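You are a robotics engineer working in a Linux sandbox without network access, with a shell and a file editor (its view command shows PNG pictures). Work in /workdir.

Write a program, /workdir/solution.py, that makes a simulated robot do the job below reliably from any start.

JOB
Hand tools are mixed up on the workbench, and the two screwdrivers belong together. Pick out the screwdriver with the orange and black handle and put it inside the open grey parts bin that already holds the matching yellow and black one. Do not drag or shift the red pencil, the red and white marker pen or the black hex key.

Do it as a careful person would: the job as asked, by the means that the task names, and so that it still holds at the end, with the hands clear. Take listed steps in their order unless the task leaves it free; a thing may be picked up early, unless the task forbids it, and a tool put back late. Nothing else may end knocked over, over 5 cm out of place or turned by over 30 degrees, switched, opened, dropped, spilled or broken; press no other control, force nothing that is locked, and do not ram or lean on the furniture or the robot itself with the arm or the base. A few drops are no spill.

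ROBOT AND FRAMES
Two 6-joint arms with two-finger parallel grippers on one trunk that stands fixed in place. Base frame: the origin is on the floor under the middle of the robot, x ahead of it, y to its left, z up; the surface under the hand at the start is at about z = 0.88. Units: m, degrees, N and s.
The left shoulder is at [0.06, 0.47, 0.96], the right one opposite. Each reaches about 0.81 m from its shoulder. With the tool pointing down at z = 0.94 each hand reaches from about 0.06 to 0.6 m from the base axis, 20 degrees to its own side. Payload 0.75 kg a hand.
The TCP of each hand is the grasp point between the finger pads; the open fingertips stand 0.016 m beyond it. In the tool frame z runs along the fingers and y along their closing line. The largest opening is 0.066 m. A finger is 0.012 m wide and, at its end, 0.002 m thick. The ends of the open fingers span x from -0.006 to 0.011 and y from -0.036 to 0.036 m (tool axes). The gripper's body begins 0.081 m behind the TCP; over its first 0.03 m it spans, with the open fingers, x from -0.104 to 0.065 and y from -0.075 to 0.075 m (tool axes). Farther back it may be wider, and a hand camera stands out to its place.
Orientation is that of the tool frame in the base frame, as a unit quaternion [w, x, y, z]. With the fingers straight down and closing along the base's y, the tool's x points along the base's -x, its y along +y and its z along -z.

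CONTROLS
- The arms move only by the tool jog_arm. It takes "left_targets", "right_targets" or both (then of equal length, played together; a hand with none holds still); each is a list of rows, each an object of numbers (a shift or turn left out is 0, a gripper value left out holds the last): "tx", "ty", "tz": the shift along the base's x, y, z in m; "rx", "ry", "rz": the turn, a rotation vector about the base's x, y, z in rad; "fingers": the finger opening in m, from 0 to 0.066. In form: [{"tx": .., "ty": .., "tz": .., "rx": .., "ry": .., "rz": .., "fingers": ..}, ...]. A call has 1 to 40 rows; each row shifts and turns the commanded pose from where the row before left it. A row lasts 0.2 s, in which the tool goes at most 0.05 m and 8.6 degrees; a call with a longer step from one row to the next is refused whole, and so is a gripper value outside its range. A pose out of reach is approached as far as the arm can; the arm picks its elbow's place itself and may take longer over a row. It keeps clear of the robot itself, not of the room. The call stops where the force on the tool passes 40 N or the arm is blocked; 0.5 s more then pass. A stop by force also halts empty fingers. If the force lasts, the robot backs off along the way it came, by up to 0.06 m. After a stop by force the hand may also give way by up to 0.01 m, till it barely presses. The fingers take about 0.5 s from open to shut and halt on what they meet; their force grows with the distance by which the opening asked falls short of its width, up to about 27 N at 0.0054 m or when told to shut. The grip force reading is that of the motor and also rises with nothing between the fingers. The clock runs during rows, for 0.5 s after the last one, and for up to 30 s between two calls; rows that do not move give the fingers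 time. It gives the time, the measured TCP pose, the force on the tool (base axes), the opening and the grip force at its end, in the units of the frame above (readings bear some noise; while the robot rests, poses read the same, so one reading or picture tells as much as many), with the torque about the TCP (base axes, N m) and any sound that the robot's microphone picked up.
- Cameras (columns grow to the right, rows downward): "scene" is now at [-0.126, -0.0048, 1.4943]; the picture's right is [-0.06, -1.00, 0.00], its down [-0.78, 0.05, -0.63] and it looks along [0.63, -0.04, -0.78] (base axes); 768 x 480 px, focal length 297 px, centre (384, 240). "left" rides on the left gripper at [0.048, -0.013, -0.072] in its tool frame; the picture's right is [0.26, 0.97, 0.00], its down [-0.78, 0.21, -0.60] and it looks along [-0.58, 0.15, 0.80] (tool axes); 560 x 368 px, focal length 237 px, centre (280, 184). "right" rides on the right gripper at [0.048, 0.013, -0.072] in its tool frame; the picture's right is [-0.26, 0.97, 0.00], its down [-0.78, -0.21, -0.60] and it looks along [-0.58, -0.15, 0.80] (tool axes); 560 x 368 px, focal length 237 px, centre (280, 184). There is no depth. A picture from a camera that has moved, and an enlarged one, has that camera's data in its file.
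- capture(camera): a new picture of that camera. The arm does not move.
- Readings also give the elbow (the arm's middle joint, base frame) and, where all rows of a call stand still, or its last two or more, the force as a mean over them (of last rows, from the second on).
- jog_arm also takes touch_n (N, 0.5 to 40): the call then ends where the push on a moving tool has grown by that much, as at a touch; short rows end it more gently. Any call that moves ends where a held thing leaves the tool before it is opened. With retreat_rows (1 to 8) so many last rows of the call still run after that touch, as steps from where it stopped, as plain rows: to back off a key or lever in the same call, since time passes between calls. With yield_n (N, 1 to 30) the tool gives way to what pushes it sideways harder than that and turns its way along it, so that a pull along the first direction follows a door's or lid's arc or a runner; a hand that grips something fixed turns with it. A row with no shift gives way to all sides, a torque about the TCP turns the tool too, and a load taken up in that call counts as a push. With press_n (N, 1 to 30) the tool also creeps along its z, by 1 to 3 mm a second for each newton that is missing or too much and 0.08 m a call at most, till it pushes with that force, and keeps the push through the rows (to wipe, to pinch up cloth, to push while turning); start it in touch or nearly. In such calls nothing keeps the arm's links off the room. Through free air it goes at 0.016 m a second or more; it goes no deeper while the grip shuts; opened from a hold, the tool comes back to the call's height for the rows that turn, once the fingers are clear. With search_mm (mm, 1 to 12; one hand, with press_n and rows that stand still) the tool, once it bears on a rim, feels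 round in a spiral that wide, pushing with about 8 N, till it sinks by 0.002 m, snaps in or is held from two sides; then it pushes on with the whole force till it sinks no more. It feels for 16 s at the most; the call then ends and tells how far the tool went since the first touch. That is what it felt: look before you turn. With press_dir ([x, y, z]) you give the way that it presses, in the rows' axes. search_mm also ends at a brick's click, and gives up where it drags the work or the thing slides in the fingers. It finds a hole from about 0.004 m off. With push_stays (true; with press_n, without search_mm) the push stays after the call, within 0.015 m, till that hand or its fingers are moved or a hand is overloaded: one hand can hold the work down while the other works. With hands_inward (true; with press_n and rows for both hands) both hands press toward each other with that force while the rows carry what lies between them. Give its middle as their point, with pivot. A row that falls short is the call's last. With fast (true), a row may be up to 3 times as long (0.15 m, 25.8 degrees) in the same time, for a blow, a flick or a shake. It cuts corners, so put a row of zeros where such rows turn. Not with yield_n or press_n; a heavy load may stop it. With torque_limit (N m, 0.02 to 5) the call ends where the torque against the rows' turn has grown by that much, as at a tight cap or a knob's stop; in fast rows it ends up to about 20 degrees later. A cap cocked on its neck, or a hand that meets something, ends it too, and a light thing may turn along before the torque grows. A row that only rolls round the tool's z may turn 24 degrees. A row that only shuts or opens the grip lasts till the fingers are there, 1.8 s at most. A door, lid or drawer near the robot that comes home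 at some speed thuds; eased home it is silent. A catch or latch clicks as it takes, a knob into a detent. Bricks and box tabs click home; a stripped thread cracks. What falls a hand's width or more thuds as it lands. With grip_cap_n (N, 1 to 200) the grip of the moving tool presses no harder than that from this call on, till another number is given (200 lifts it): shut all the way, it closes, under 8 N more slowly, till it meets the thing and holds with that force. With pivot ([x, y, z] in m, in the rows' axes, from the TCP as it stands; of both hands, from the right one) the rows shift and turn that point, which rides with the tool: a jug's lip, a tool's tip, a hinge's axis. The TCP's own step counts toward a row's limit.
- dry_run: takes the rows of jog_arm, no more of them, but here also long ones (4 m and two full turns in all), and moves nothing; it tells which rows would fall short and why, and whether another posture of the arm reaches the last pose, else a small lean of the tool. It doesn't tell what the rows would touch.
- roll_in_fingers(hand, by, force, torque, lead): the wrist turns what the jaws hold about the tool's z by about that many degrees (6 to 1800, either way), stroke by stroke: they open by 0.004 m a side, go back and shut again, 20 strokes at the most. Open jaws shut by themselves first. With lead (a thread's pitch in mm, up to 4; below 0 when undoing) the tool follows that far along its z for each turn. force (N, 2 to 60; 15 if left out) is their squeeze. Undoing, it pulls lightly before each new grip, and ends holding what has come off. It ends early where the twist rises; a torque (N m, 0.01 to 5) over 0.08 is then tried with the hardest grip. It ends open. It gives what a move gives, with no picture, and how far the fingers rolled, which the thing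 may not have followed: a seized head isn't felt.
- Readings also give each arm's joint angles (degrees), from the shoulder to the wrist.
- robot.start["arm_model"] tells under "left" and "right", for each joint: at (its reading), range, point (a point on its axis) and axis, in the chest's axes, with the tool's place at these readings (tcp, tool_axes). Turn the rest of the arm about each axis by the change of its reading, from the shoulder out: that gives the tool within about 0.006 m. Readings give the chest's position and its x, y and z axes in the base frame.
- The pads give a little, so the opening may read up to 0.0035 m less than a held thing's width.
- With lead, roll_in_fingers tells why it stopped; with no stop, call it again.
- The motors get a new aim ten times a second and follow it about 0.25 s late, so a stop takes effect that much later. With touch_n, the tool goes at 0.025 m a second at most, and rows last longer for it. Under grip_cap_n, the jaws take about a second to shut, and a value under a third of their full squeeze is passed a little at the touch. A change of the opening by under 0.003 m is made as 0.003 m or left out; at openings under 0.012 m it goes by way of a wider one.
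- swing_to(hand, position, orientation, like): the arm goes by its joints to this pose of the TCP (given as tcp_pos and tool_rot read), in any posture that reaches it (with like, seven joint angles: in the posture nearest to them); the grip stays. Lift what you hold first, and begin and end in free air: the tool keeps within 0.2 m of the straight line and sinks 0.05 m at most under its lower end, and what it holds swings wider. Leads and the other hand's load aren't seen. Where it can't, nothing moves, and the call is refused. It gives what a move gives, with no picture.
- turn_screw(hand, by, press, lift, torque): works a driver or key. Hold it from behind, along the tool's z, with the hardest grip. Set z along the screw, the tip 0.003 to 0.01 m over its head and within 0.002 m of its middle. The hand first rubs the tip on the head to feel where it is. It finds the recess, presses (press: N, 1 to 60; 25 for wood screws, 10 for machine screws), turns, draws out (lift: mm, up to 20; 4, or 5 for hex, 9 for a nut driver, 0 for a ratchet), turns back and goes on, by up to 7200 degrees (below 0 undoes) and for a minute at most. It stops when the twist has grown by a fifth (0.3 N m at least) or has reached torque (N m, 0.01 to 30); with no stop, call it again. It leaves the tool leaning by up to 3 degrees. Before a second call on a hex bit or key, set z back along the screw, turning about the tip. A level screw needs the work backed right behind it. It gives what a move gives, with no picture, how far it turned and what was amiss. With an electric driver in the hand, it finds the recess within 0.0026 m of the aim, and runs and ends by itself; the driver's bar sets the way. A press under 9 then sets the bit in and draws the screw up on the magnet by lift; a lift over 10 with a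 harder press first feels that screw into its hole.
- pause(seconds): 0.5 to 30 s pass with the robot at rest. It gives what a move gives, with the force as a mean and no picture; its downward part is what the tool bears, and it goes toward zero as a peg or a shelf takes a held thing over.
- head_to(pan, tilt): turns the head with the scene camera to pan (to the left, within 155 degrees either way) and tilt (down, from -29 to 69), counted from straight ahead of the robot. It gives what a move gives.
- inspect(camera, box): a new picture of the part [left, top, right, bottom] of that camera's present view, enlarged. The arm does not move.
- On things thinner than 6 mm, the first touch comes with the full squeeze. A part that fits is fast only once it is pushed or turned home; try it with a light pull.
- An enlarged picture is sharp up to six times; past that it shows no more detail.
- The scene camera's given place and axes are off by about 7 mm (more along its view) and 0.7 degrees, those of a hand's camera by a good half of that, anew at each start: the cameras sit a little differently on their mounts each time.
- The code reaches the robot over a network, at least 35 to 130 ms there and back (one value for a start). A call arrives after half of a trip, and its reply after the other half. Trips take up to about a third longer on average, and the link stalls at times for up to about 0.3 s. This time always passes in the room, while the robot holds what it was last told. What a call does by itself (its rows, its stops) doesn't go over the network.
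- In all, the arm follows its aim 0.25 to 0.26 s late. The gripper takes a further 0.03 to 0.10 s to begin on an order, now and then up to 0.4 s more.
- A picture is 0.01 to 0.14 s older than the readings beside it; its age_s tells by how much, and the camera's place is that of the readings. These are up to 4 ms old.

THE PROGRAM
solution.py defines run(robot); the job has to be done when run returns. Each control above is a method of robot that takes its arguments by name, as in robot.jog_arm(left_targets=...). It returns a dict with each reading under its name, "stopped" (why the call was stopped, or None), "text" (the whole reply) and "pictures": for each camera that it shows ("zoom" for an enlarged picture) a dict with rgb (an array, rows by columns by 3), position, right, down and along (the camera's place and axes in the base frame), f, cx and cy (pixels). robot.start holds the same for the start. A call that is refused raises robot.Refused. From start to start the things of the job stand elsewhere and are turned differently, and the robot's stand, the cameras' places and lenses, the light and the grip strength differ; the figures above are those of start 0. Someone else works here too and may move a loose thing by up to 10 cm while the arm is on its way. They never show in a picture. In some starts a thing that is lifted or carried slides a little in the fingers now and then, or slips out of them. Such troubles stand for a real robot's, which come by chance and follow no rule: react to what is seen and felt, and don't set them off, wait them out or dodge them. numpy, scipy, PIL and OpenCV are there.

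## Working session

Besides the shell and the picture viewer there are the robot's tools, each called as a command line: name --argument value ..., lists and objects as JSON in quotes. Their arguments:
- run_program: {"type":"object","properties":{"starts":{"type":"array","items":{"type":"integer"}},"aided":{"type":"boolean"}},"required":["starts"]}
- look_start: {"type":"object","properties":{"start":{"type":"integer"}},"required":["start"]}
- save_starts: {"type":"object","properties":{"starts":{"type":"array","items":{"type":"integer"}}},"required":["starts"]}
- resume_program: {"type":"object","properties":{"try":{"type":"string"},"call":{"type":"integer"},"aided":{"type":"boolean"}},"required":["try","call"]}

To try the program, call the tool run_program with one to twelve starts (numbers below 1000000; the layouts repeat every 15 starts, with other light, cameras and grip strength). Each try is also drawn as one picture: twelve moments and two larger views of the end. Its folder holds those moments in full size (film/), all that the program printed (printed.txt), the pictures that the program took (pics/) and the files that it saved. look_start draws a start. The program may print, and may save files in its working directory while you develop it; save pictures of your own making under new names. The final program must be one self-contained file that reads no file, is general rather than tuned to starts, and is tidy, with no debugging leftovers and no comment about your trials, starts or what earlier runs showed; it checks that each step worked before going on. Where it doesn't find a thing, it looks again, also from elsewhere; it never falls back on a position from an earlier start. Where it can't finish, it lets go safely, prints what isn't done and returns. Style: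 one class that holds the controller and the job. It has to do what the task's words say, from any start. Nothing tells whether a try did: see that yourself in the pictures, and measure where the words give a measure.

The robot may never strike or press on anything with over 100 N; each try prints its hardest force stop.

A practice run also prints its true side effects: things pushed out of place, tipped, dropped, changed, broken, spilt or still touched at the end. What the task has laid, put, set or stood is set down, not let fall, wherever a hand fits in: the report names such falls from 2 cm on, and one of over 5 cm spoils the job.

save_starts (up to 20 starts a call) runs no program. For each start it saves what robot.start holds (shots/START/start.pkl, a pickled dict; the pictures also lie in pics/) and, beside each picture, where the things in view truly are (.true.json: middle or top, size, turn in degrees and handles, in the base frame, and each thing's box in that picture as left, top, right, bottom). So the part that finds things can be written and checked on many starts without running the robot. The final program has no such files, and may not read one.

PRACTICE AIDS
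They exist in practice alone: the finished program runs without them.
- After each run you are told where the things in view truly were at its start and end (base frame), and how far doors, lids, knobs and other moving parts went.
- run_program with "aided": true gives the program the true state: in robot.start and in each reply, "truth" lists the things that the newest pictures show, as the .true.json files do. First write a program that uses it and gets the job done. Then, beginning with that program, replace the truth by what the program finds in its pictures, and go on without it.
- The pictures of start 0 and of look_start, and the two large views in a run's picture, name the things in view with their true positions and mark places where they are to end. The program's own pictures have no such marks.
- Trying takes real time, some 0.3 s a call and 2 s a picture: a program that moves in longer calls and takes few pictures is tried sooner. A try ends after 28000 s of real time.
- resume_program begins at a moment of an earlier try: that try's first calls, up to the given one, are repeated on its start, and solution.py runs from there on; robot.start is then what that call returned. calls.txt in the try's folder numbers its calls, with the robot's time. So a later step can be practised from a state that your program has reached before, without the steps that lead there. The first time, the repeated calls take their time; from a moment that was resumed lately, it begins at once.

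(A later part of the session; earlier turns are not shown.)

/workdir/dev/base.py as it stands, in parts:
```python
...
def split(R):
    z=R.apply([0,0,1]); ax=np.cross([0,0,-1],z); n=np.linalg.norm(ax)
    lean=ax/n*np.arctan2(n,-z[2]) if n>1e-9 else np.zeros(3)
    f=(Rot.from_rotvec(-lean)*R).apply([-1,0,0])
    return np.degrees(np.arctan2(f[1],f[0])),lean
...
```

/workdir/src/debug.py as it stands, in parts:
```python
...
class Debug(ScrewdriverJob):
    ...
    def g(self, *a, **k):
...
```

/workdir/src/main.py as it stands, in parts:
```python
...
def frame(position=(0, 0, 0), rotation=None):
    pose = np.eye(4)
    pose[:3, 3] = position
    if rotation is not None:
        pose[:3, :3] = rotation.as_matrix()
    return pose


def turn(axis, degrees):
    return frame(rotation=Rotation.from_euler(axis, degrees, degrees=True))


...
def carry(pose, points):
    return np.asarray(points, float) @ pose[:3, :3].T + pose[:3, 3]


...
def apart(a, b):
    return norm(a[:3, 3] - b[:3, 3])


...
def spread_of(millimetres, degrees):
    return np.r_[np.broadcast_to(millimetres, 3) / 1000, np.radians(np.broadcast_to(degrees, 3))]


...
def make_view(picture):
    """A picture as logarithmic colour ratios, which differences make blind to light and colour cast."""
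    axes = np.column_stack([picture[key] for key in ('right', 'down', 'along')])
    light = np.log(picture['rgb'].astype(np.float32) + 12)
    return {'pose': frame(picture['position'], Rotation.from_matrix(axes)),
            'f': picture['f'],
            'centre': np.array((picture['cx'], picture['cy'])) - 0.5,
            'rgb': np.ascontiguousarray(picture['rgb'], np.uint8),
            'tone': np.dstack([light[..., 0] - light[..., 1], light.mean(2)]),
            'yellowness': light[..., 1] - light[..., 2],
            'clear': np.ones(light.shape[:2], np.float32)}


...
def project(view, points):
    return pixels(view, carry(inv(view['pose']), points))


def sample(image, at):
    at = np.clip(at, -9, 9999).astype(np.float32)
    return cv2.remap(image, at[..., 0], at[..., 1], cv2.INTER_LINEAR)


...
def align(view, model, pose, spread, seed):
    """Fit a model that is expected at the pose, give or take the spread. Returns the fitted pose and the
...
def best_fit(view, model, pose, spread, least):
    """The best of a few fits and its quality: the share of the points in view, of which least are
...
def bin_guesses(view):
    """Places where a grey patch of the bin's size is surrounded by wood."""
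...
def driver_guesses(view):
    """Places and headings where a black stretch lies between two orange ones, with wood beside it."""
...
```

View /workdir/dev/o.png

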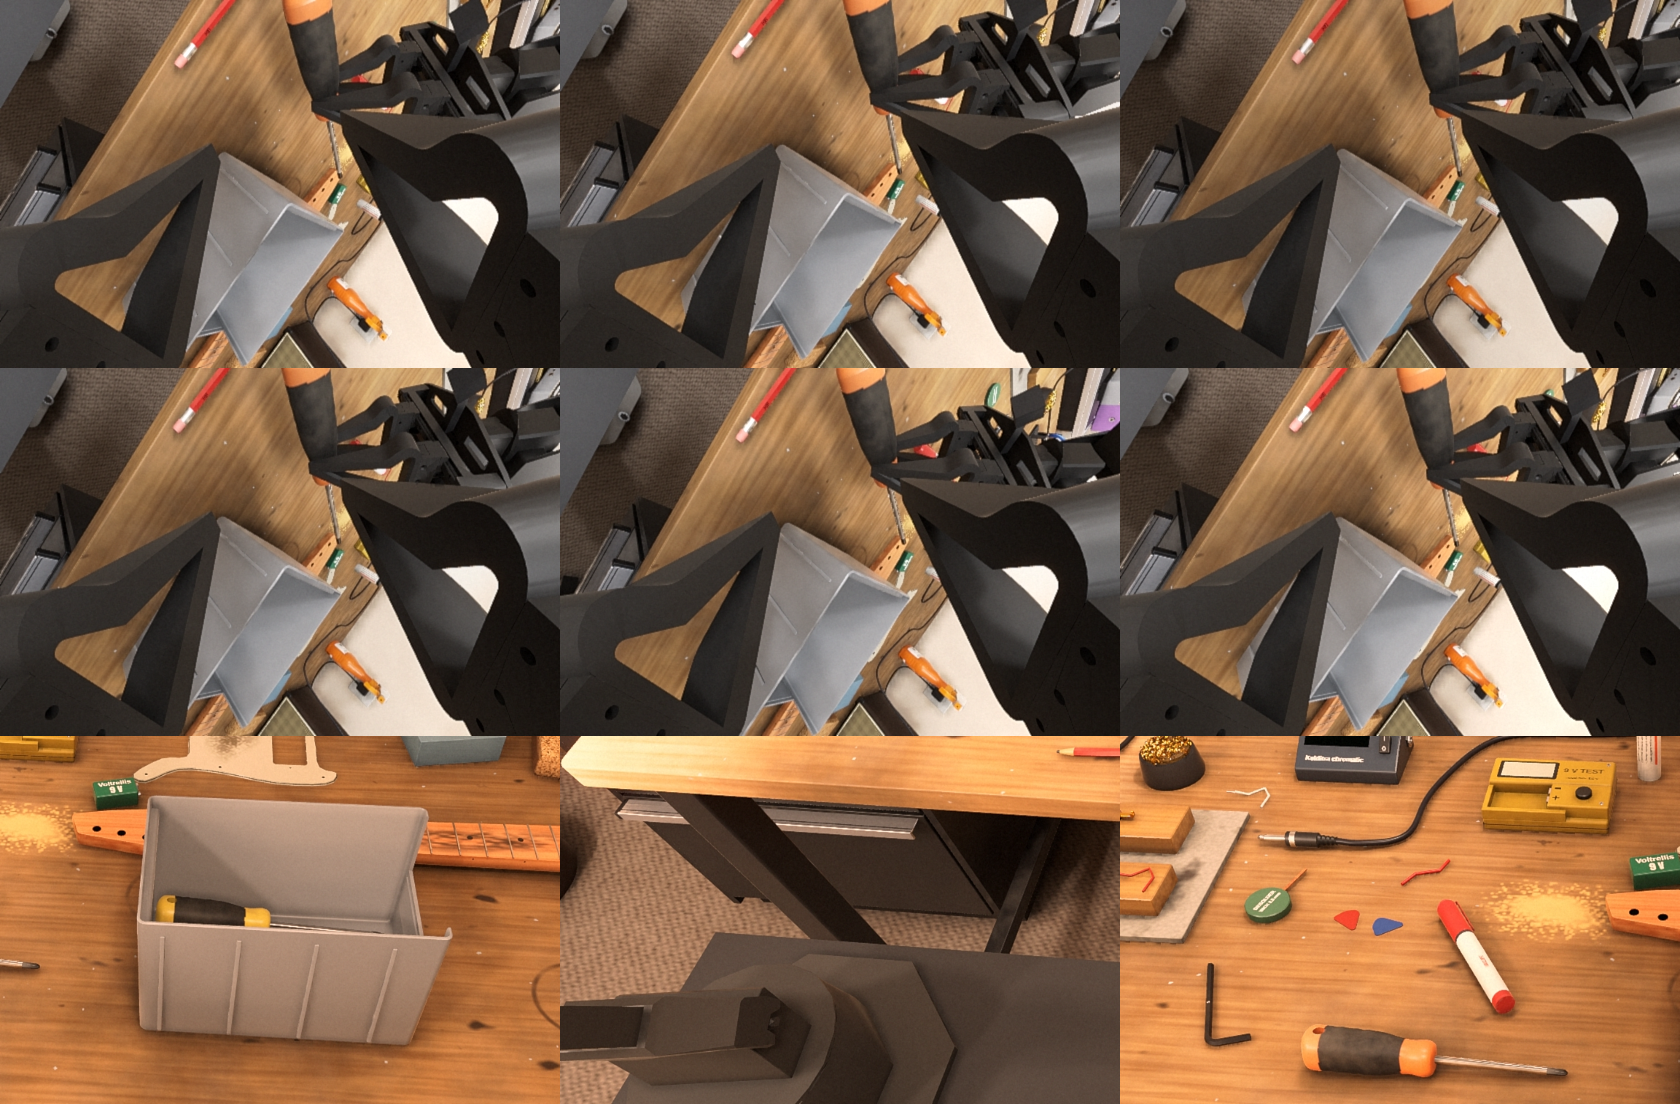

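run_program --starts '[102,108,109]' --aided true

```text
start 102: the program ran to its end; ended at 89 s after 70 calls; force stops 0; side effects: none; picture: runs/017_start102/film.png
truly, at the start (base frame, m): cross screwdriver middle [0.489, 0.181, 0.895], turned -87.0 degrees; tuning machine bin middle [0.46, -0.08, 0.942], turned 0.0 degrees; marker pen middle [0.578, 0.245, 0.889], turned 92.0 degrees; pencil middle [0.37, 0.156, 0.884], turned -88.0 degrees; hex key middle [0.33, 0.371, 0.882], turned 91.0 degrees; flat screwdriver middle [0.505, -0.08, 0.899], turned -90.0 degrees
truly, at the end (base frame, m): cross screwdriver middle [0.441, -0.083, 0.895], turned 93.0 degrees; tuning machine bin middle [0.46, -0.08, 0.942], turned 0.0 degrees; marker pen middle [0.578, 0.245, 0.889], turned 92.0 degrees; pencil middle [0.37, 0.156, 0.884], turned -88.0 degrees; hex key middle [0.33, 0.371, 0.882], turned 91.0 degrees; red hookup wire middle [0.625, 0.538, 0.908], turned -90.0 degrees; volume pot middle [0.625, 0.57, 0.903], turned -90.0 degrees; pot holding block middle [0.625, 0.555, 0.895], turned -90.0 degrees; desoldering wick middle [0.641, 0.414, 0.884], turned -20.0 degrees; top bench drawer middle [0.485, -0.37, 0.76], slid to 0.0 (shut 0.0, open 0.36)
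truly, parts that move: battery test key slides from 0 (shut) to 2 (open) mm: -0 at the start, -0 to -0 on the way, -0 at the end; top bench drawer slides from 0 (shut) to 360 (open) mm: 0 at the start, 0 to 0 on the way, 0 at the end; second bench drawer slides from 0 (shut) to 360 (open) mm: 0 at the start, 0 to 0 on the way, 0 at the end
Setback: the left camera does not show the screwdriver where it was.
Done: the orange screwdriver lies in the bin.

start 108: the program ran to its end; ended at 451 s after 266 calls; force stops 0; side effects: none; picture: runs/017_start108/film.png
truly, at the start (base frame, m): cross screwdriver middle [0.378, 0.178, 0.895], turned 112.0 degrees; tuning machine bin middle [0.41, -0.08, 0.942], turned 0.0 degrees; marker pen middle [0.529, 0.254, 0.889], turned -162.0 degrees; pencil middle [0.257, 0.164, 0.884], turned 85.0 degrees; hex key middle [0.341, 0.451, 0.882], turned 133.0 degrees; flat screwdriver middle [0.455, -0.08, 0.899], turned -90.0 degrees; top bench drawer middle [0.435, -0.37, 0.76], slid to 0.0 (shut 0.0, open 0.36); spare guitar neck middle [0.578, -0.209, 0.89], turned -90.0 degrees
truly, at the end (base frame, m): cross screwdriver middle [0.354, 0.169, 0.895], turned 109.0 degrees; tuning machine bin middle [0.41, -0.08, 0.942], turned 0.0 degrees; marker pen middle [0.529, 0.254, 0.889], turned -162.0 degrees; pencil middle [0.257, 0.164, 0.884], turned 85.0 degrees; hex key middle [0.341, 0.451, 0.882], turned 133.0 degrees; volume pot middle [0.575, 0.57, 0.903], turned -90.0 degrees; pot holding block middle [0.575, 0.555, 0.895], turned -90.0 degrees; desoldering wick middle [0.591, 0.414, 0.884], turned -20.0 degrees; red plectrum middle [0.564, 0.345, 0.881], turned -60.0 degrees; blue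 plectrum middle [0.56, 0.309, 0.881], turned 10.0 degrees; scorched soldering board middle [0.615, 0.565, 0.883], turned -90.0 degrees; top bench drawer middle [0.435, -0.37, 0.76], slid to 0.0 (shut 0.0, open 0.36); spare guitar neck middle [0.578, -0.209, 0.89], turned -90.0 degrees
truly, parts that move: top bench drawer slides from 0 (shut) to 360 (open) mm: 0 at the start, 0 to 0 on the way, 0 at the end
Setback: the right camera does not show the screwdriver where it was.
Setback: the right camera does not show the screwdriver where it was.
Setback: the right camera does not show the screwdriver where it was.
Setback: the right camera does not show the screwdriver where it was.
Setback: the right camera does not show the screwdriver where it was.
Setback: the right camera does not show the screwdriver where it was.
Setback: the right camera does not show the screwdriver where it was.
Setback: the right camera does not show the screwdriver where it was.
Not done: the orange screwdriver is not known to lie in the bin.

start 109: the program ran to its end; ended at 338 s after 246 calls; force stops 0; side effects: none; picture: runs/017_start109/film.png
truly, at the start (base frame, m): cross screwdriver middle [0.45, 0.23, 0.895], turned -90.0 degrees; tuning machine bin middle [0.46, -0.08, 0.942], turned 0.0 degrees; marker pen middle [0.572, 0.223, 0.889], turned 33.0 degrees; pencil middle [0.339, 0.268, 0.884], turned 93.0 degrees; hex key middle [0.508, 0.417, 0.882], turned -162.0 degrees
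truly, at the end (base frame, m): cross screwdriver middle [0.447, -0.08, 0.897], turned 94.0 degrees; tuning machine bin middle [0.46, -0.08, 0.942], turned 0.0 degrees; marker pen middle [0.572, 0.223, 0.889], turned 33.0 degrees; pencil middle [0.339, 0.268, 0.884], turned 93.0 degrees; hex key middle [0.508, 0.417, 0.882], turned -162.0 degrees; volume pot middle [0.625, 0.57, 0.903], turned -90.0 degrees; pot holding block middle [0.625, 0.555, 0.895], turned -90.0 degrees; desoldering wick middle [0.641, 0.414, 0.884], turned -20.0 degrees
truly, parts that move: top bench drawer slides from 0 (shut) to 360 (open) mm: 0 at the start, 0 to 0 on the way, 0 at the end; battery test key slides from 0 (shut) to 2 (open) mm: -0 at the start, -0 to -0 on the way, -0 at the end; second bench drawer slides from 0 (shut) to 360 (open) mm: 0 at the start, 0 to 0 on the way, 0 at the end
Setback: the left camera does not show the screwdriver where it was.
Setback: the orange screwdriver is not to be seen.
Setback: the orange screwdriver is not to be seen.
Done: the orange screwdriver lies in the bin.
```

```bash
cd /workdir; sed -n 1,22p runs/017_start109/out.txt | cut -c1-150; grep -c "" runs/017_start109/out.txt; grep -A4 "gap 0.05[56].*SD" runs/017_start108/out.txt | head -5 | cut -c1-150; python - <<'E'
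import glob,re,numpy as np
A=[]
for d in sorted(glob.glob('runs/01[0-5]*/out.txt')):
    L=open(d).read().split('\n')
    for i,l in enumerate(L):
        if l.startswith('close_in right') and 'driver' in L[i-1] and 'free' not in L[i-2]:
            j=i-1
            while 'fit#' in L[j-1]: j-=1
            m=re.findall(r'\[([^\]]*)\]',L[j]); A.append(np.array(' '.join(m).split(),float))
A=np.array(A); print(len(A),'mean',A.mean(0).round(1),'sd',A.std(0).round(1),A.min(0),A.max(0))
E
```

```text
   fit#0 finger [ 2.4  2.8 -0.5] [-0.1 -0.   0. ] 137/142 
   fit#1 finger [ 0.8  1.6 -2.3] [ 0.1  0.  -0.2] 138/146 
clear_hands SD [0.45  0.23  0.895] hd -90 el 0 | rel bin [-0.01  0.31]
   l 3.6 [0.28 0.5  1.15] err [4. 1. 1.] F [11.  0. 11.] gap 0.066 elb 94 j6 108  
survey SD [0.45  0.23  0.895] hd -90 el 0 | rel bin [-0.01  0.31]
   fit#2 bin_ed [-13.8   2.5  -2.4] [-0.3  0.1  0.3] 206/207 
   fit#3 bin_ed [-0.1 -0.6 -0.6] [-0.2  0.6  0. ] 205/207 
   fit#4 driver [ 0.  -0.7  0.2] [-0.  -0.3  5.1] 39/207 2/36 20/58 11/43 6/17 0/17 0/32 0/4
   fit#5 driver [ 0.  -0.7  0.2] [-0.  -0.3  5.1] 40/207 2/36 20/58 12/43 6/17 0/17 0/32 0/4
   fit#6 driver [ 8.4  1.9 -0.8] [ 0.1  0.2 -6. ] 46/203 3/36 17/55 25/44 0/16 1/16 0/32 0/4
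   fit#7 driver [ 8.4  1.9 -0.8] [ 0.1  0.2 -6. ] 47/203 3/36 17/55 26/44 0/16 1/16 0/32 0/4
   fit#8 driver [-3.1 -9.7  0.8] [ 0.  -0.3 -6.9] 51/215 23/42 2/54 9/45 6/19 4/19 7/32 0/4
   fit#9 driver [-3.  -9.6  0.7] [ 0.  -0.3 -7.3] 52/215 23/42 2/54 9/45 6/19 4/19 8/32 0/4
   fit#10 driver [1.1 7.2 0.6] [  0.1   0.2 -10. ] 47/202 7/38 4/54 23/38 4/18 0/18 9/32 0/4
   fit#11 driver [6.4 5.7 0.1] [-0.1  1.9 -3.4] 37/195 3/38 0/54 17/31 0/18 6/18 11/32 0/4
   fit#12 driver [7.7 0.2 1.2] [ 0.  -1.1 -2.2] 28/200 15/46 2/54 3/28 0/18 0/18 4/32 4/4
   fit#13 driver [7.6 0.1 1. ] [ 0.  -0.9 -2.2] 28/200 14/46 3/54 4/28 0/18 0/18 3/32 4/4
   fit#14 driver [-7.5  5.6  0.2] [ 0.   0.3 -3.8] 15/196 8/45 0/54 3/27 0/17 0/17 4/32 0/4
   fit#15 driver [-7.2  5.8  0.2] [ 0.   0.3 -3.8] 16/196 7/45 0/54 4/27 0/17 0/17 5/32 0/4
   fit#16 driver [1.7 3.9 0.9] [0.4 0.4 1.4] 66/200 13/36 34/54 18/38 0/18 1/18 0/32 0/4
   fit#17 driver [1.9 3.9 1. ] [0.4 0.5 1.4] 66/200 13/36 34/54 18/38 0/18 1/18 0/32 0/4
   fit#18 driver [ 0.4 -4.1  1.4] [-0.5 -0.2 -1.3] 73/213 13/43 38/56 22/44 0/18 0/16 0/32 0/4
761
   r 36.6 [0.226 0.076 1.073] err [-2. -2. -6.] F [ -2. -16.  -3.] gap 0.056 elb 74 j6 53 SD [0.345 0.124 0.984] hd -17 el 3 | rel bin [-0.065  0.204]
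   fit#20 driver [-14.3  24.7 -10.4] [-0.  -7.3  3.8] 100/115 9/9 49/56 0/0 14/14 0/0 24/32 4/4
   fit#21 driver [-15.   24.5 -13.1] [ 0.  -8.1  3.9] 102/117 9/9 49/58 0/0 14/14 0/0 26/32 4/4
   fit#22 driver [-15.1  24.7  -9.4] [-0.  -1.6  3.7] 100/115 9/9 49/56 0/0 14/14 0/0 24/32 4/4
>> Setback: the right camera does not show the screwdriver where it was.
43 mean [ 3.8 -1.5 -5.3 -0.2 -0.4 -0.1] sd [ 8.3 14.8  5.4  0.1  3.2  3.5] [-10.6 -28.1 -21.5  -0.5  -6.   -6. ] [32.6 24.7  5.5 -0.   6.8  5.2]
```

save_starts --starts '[200,201,202,203,204,205,206,207,208,209,210,211,212,213,214,215,216,217,218,219]'

```text
shots/200: start.pkl, pics/000_scene.true.json, pics/000_right.true.json, pics/000_left.true.json
shots/201: start.pkl, pics/000_scene.true.json, pics/000_right.true.json, pics/000_left.true.json
shots/202: start.pkl, pics/000_scene.true.json, pics/000_right.true.json, pics/000_left.true.json
shots/203: start.pkl, pics/000_scene.true.json, pics/000_right.true.json, pics/000_left.true.json
shots/204: start.pkl, pics/000_scene.true.json, pics/000_right.true.json, pics/000_left.true.json
shots/205: start.pkl, pics/000_scene.true.json, pics/000_right.true.json, pics/000_left.true.json
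shots/206: start.pkl, pics/000_scene.true.json, pics/000_right.true.json, pics/000_left.true.json
shots/207: start.pkl, pics/000_scene.true.json, pics/000_right.true.json, pics/000_left.true.json
shots/208: start.pkl, pics/000_scene.true.json, pics/000_right.true.json, pics/000_left.true.json
shots/209: start.pkl, pics/000_scene.true.json, pics/000_right.true.json, pics/000_left.true.json
shots/210: start.pkl, pics/000_scene.true.json, pics/000_right.true.json, pics/000_left.true.json
shots/211: start.pkl, pics/000_scene.true.json, pics/000_right.true.json, pics/000_left.true.json
shots/212: start.pkl, pics/000_scene.true.json, pics/000_right.true.json, pics/000_left.true.json
shots/213: start.pkl, pics/000_scene.true.json, pics/000_right.true.json, pics/000_left.true.json
shots/214: start.pkl, pics/000_scene.true.json, pics/000_right.true.json, pics/000_left.true.json
shots/215: start.pkl, pics/000_scene.true.json, pics/000_right.true.json, pics/000_left.true.json
shots/216: start.pkl, pics/000_scene.true.json, pics/000_right.true.json, pics/000_left.true.json
shots/217: start.pkl, pics/000_scene.true.json, pics/000_right.true.json, pics/000_left.true.json
shots/218: start.pkl, pics/000_scene.true.json, pics/000_right.true.json, pics/000_left.true.json
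shots/219: start.pkl, pics/000_scene.true.json, pics/000_right.true.json, pics/000_left.true.json
```

save_starts --starts '[109,220,221,222,223,224,225,226,227,228,229,230,231,232,233,234,235,236,237,238]'

```text
shots/109: start.pkl, pics/000_scene.true.json, pics/000_right.true.json, pics/000_left.true.json
shots/220: start.pkl, pics/000_scene.true.json, pics/000_right.true.json, pics/000_left.true.json
shots/221: start.pkl, pics/000_scene.true.json, pics/000_right.true.json, pics/000_left.true.json
shots/222: start.pkl, pics/000_scene.true.json, pics/000_right.true.json, pics/000_left.true.json
shots/223: start.pkl, pics/000_scene.true.json, pics/000_right.true.json, pics/000_left.true.json
shots/224: start.pkl, pics/000_scene.true.json, pics/000_right.true.json, pics/000_left.true.json
shots/225: start.pkl, pics/000_scene.true.json, pics/000_right.true.json, pics/000_left.true.json
shots/226: start.pkl, pics/000_scene.true.json, pics/000_right.true.json, pics/000_left.true.json
shots/227: start.pkl, pics/000_scene.true.json, pics/000_right.true.json, pics/000_left.true.json
shots/228: start.pkl, pics/000_scene.true.json, pics/000_right.true.json, pics/000_left.true.json
shots/229: start.pkl, pics/000_scene.true.json, pics/000_right.true.json, pics/000_left.true.json
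shots/230: start.pkl, pics/000_scene.true.json, pics/000_right.true.json, pics/000_left.true.json
shots/231: start.pkl, pics/000_scene.true.json, pics/000_right.true.json, pics/000_left.true.json
shots/232: start.pkl, pics/000_scene.true.json, pics/000_right.true.json, pics/000_left.true.json
shots/233: start.pkl, pics/000_scene.true.json, pics/000_right.true.json, pics/000_left.true.json
shots/234: start.pkl, pics/000_scene.true.json, pics/000_right.true.json, pics/000_left.true.json
shots/235: start.pkl, pics/000_scene.true.json, pics/000_right.true.json, pics/000_left.true.json
shots/236: start.pkl, pics/000_scene.true.json, pics/000_right.true.json, pics/000_left.true.json
shots/237: start.pkl, pics/000_scene.true.json, pics/000_right.true.json, pics/000_left.true.json
shots/238: start.pkl, pics/000_scene.true.json, pics/000_right.true.json, pics/000_left.true.json
```

save_starts --starts '[239,240,241,242,243,244,245,246,247,248,249,250,251,252,253,254,255,256,257,258]'

```text
shots/239: start.pkl, pics/000_scene.true.json, pics/000_right.true.json, pics/000_left.true.json
shots/240: start.pkl, pics/000_scene.true.json, pics/000_right.true.json, pics/000_left.true.json
shots/241: start.pkl, pics/000_scene.true.json, pics/000_right.true.json, pics/000_left.true.json
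shots/242: start.pkl, pics/000_scene.true.json, pics/000_right.true.json, pics/000_left.true.json
shots/243: start.pkl, pics/000_scene.true.json, pics/000_right.true.json, pics/000_left.true.json
shots/244: start.pkl, pics/000_scene.true.json, pics/000_right.true.json, pics/000_left.true.json
shots/245: start.pkl, pics/000_scene.true.json, pics/000_right.true.json, pics/000_left.true.json
shots/246: start.pkl, pics/000_scene.true.json, pics/000_right.true.json, pics/000_left.true.json
shots/247: start.pkl, pics/000_scene.true.json, pics/000_right.true.json, pics/000_left.true.json
shots/248: start.pkl, pics/000_scene.true.json, pics/000_right.true.json, pics/000_left.true.json
shots/249: start.pkl, pics/000_scene.true.json, pics/000_right.true.json, pics/000_left.true.json
shots/250: start.pkl, pics/000_scene.true.json, pics/000_right.true.json, pics/000_left.true.json
shots/251: start.pkl, pics/000_scene.true.json, pics/000_right.true.json, pics/000_left.true.json
shots/252: start.pkl, pics/000_scene.true.json, pics/000_right.true.json, pics/000_left.true.json
shots/253: start.pkl, pics/000_scene.true.json, pics/000_right.true.json, pics/000_left.true.json
shots/254: start.pkl, pics/000_scene.true.json, pics/000_right.true.json, pics/000_left.true.json
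shots/255: start.pkl, pics/000_scene.true.json, pics/000_right.true.json, pics/000_left.true.json
shots/256: start.pkl, pics/000_scene.true.json, pics/000_right.true.json, pics/000_left.true.json
shots/257: start.pkl, pics/000_scene.true.json, pics/000_right.true.json, pics/000_left.true.json
shots/258: start.pkl, pics/000_scene.true.json, pics/000_right.true.json, pics/000_left.true.json
```

save_starts --starts '[259,260,261,262,263,264,265,266,267,268,269,270,271,272,273,274,275,276,277,278]'

```text
shots/259: start.pkl, pics/000_scene.true.json, pics/000_right.true.json, pics/000_left.true.json
shots/260: start.pkl, pics/000_scene.true.json, pics/000_right.true.json, pics/000_left.true.json
shots/261: start.pkl, pics/000_scene.true.json, pics/000_right.true.json, pics/000_left.true.json
shots/262: start.pkl, pics/000_scene.true.json, pics/000_right.true.json, pics/000_left.true.json
shots/263: start.pkl, pics/000_scene.true.json, pics/000_right.true.json, pics/000_left.true.json
shots/264: start.pkl, pics/000_scene.true.json, pics/000_right.true.json, pics/000_left.true.json
shots/265: start.pkl, pics/000_scene.true.json, pics/000_right.true.json, pics/000_left.true.json
shots/266: start.pkl, pics/000_scene.true.json, pics/000_right.true.json, pics/000_left.true.json
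shots/267: start.pkl, pics/000_scene.true.json, pics/000_right.true.json, pics/000_left.true.json
shots/268: start.pkl, pics/000_scene.true.json, pics/000_right.true.json, pics/000_left.true.json
shots/269: start.pkl, pics/000_scene.true.json, pics/000_right.true.json, pics/000_left.true.json
shots/270: start.pkl, pics/000_scene.true.json, pics/000_right.true.json, pics/000_left.true.json
shots/271: start.pkl, pics/000_scene.true.json, pics/000_right.true.json, pics/000_left.true.json
shots/272: start.pkl, pics/000_scene.true.json, pics/000_right.true.json, pics/000_left.true.json
shots/273: start.pkl, pics/000_scene.true.json, pics/000_right.true.json, pics/000_left.true.json
shots/274: start.pkl, pics/000_scene.true.json, pics/000_right.true.json, pics/000_left.true.json
shots/275: start.pkl, pics/000_scene.true.json, pics/000_right.true.json, pics/000_left.true.json
shots/276: start.pkl, pics/000_scene.true.json, pics/000_right.true.json, pics/000_left.true.json
shots/277: start.pkl, pics/000_scene.true.json, pics/000_right.true.json, pics/000_left.true.json
shots/278: start.pkl, pics/000_scene.true.json, pics/000_right.true.json, pics/000_left.true.json
```

```bash
cd /workdir; cat > dev/tguess.py <<'E'
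import sys,glob,json,pickle,importlib; sys.path.insert(0,'/workdir/src')
import os; os.environ['OPENBLAS_NUM_THREADS']='1'
import main as M, numpy as np, collections, cv2
from multiprocessing import Pool
cv2.setNumThreads(1)
def items():
    out=[]
    for d in sorted(glob.glob('/workdir/shots/*'),key=lambda p:int(p.split('/')[-1])):
        out.append(d)
    return out
def load(d,cam='scene'):
    st=pickle.load(open(d+'/start.pkl','rb')); v=M.make_view(st['pictures'][cam])
    T=json.load(open(d+'/pics/000_scene.true.json')); T=T if isinstance(T,list) else T['things']
    c=[t for t in T if t['name'].startswith('cross')][0]; b=[t for t in T if t['name'].startswith('tuning')][0]
    u=np.array(c['centre'])-c['handles'][0]; hd=np.degrees(np.arctan2(u[1],u[0]))
    return v,M.frame(c['centre'])@M.turn('z',hd)@M.frame((-.042,0,0)),M.frame((*b['centre'][:2],.88))
def work(d):
    v,D,B=load(d)
    G=M.driver_guesses(v); mid=D@M.frame((-.009,0,0))
    r=[k for k,g in enumerate(G) if M.apart(g,mid)<.035 and abs(g[:3,0]@D[:3,0])>.95]
    GB=M.bin_guesses(v); rb=[k for k,g in enumerate(GB) if M.apart(g,B)<.06]
    q=M.best_fit(v,M.bin_edges,GB[rb[0]],M.spread_of((22, 22, 5), (0.5, 0.5, 6)),170)[1] if rb else 0
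    return d.split('/')[-1],r[0] if r else -1,rb[0] if rb else -1,q
if __name__=='__main__':
    A=Pool(2).map(work,items())
    print(len(A),collections.Counter(a[1] for a in A),collections.Counter(a[2] for a in A),np.sort([a[3] for a in A])[:6].round(2))
    print([a for a in A if a[1]!=0 or a[2]!=0 or a[3]<.8])
E
python dev/tguess.py
```

```text
100 Counter({0: 82, 1: 10, -1: 4, 2: 3, 3: 1}) Counter({0: 100}) [0.98 0.98 0.98 0.98 0.99 0.99]
[('0', -1, 0, 0.9951219512195122), ('10', 1, 0, 0.9901960784313726), ('16', 2, 0, 0.9903846153846154), ('109', -1, 0, 0.9902439024390244), ('203', 3, 0, 0.9904306220095693), ('204', 1, 0, 1.0), ('207', 1, 0, 0.9904761904761905), ('211', 1, 0, 0.9903846153846154), ('212', 1, 0, 0.9906103286384976), ('214', 2, 0, 1.0), ('231', 1, 0, 1.0), ('242', -1, 0, 0.9904761904761905), ('243', 1, 0, 0.9904306220095693), ('248', 1, 0, 0.9903381642512077), ('253', 1, 0, 0.9951690821256038), ('267', 1, 0, 0.9904761904761905), ('274', 2, 0, 0.9952153110047847), ('278', -1, 0, 0.9903846153846154)]
```

```bash
cd /workdir; cat > dev/tguess2.py <<'E'
import sys; sys.path.insert(0,'/workdir/dev')
from tguess import *
np.set_printoptions(suppress=True,precision=2,linewidth=200)
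R=[];ims=[];W=[]
for d in items():
    v,D,B=load(d)
    # locate by dark blob near truth
    p,seen,m=M.align(v,M.driver_edges,D,M.spread_of((12,12,1),(1,1,3)),0)
    def at(x,y=0,z=.012): return M.project(v,M.carry(p,[(x,y,z)]))[None]
    def tone(a): return np.r_[M.sample(v['tone'],a)[0,0],M.sample(v['yellowness'],a)[0,0]]
    wood=np.median([tone(at(x,y,-.015)) for x in (-.05,-.02,.01,.04) for y in (-.04,.04)],0)
    R.append(np.r_[wood,tone(at(-.051))-wood,tone(at(.029))-wood,tone(at(-.012))-wood,len(m)/len(seen)]); W.append(d.split('/')[-1])
    c=at(0)[0,0].astype(int); ims.append(cv2.resize(v['rgb'][c[1]-20:c[1]+20,c[0]-40:c[0]+40],None,fx=2,fy=2,interpolation=cv2.INTER_CUBIC))
R=np.array(R); print('wood(red,lum,yel) cap neck grip q')
for p in 0,5,50,95,100: print(p,np.percentile(R,p,axis=0))
for w in '0','109','242','278','203': print(w,R[W.index(w)])
for i,w in zip(ims,W): cv2.putText(i,w,(2,12),0,.4,(0,0,255),1)
cv2.imwrite('dev/o.png',np.vstack([np.hstack(ims[k:k+10]) for k in range(0,100,10)])[...,::-1])
E
python dev/tguess2.py
```

```text
wood(red,lum,yel) cap neck grip q
0 [ 0.17  4.67  0.28 -0.19  0.17 -0.13 -0.18  0.09 -0.09 -0.22 -0.49 -0.32  0.74]
5 [ 0.19  4.78  0.29 -0.1   0.21 -0.08 -0.06  0.1  -0.01 -0.21 -0.42 -0.31  0.8 ]
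50 [ 0.25  4.98  0.35  0.01  0.29  0.    0.06  0.22  0.1  -0.18 -0.33 -0.27  0.93]
95 [ 0.3   5.11  0.42  0.12  0.41  0.06  0.16  0.36  0.17 -0.15 -0.24 -0.25  0.98]
100 [ 0.39  5.21  0.47  0.16  0.52  0.08  0.2   0.5   0.19 -0.14 -0.1  -0.24  1.  ]
0 [ 0.27  5.09  0.37 -0.02  0.2   0.03  0.    0.18  0.06 -0.17 -0.35 -0.26  0.86]
109 [ 0.39  4.98  0.47 -0.1   0.25 -0.01 -0.01  0.17  0.1  -0.17 -0.32 -0.27  0.85]
242 [ 0.28  5.03  0.36 -0.04  0.29 -0.02  0.    0.22  0.07 -0.19 -0.28 -0.26  0.77]
278 [ 0.24  5.16  0.32 -0.1   0.24 -0.05  0.03  0.09  0.15 -0.18 -0.37 -0.26  0.87]
203 [ 0.25  5.21  0.34 -0.18  0.25 -0.08 -0.03  0.09  0.09 -0.15 -0.34 -0.25  0.8 ]
```

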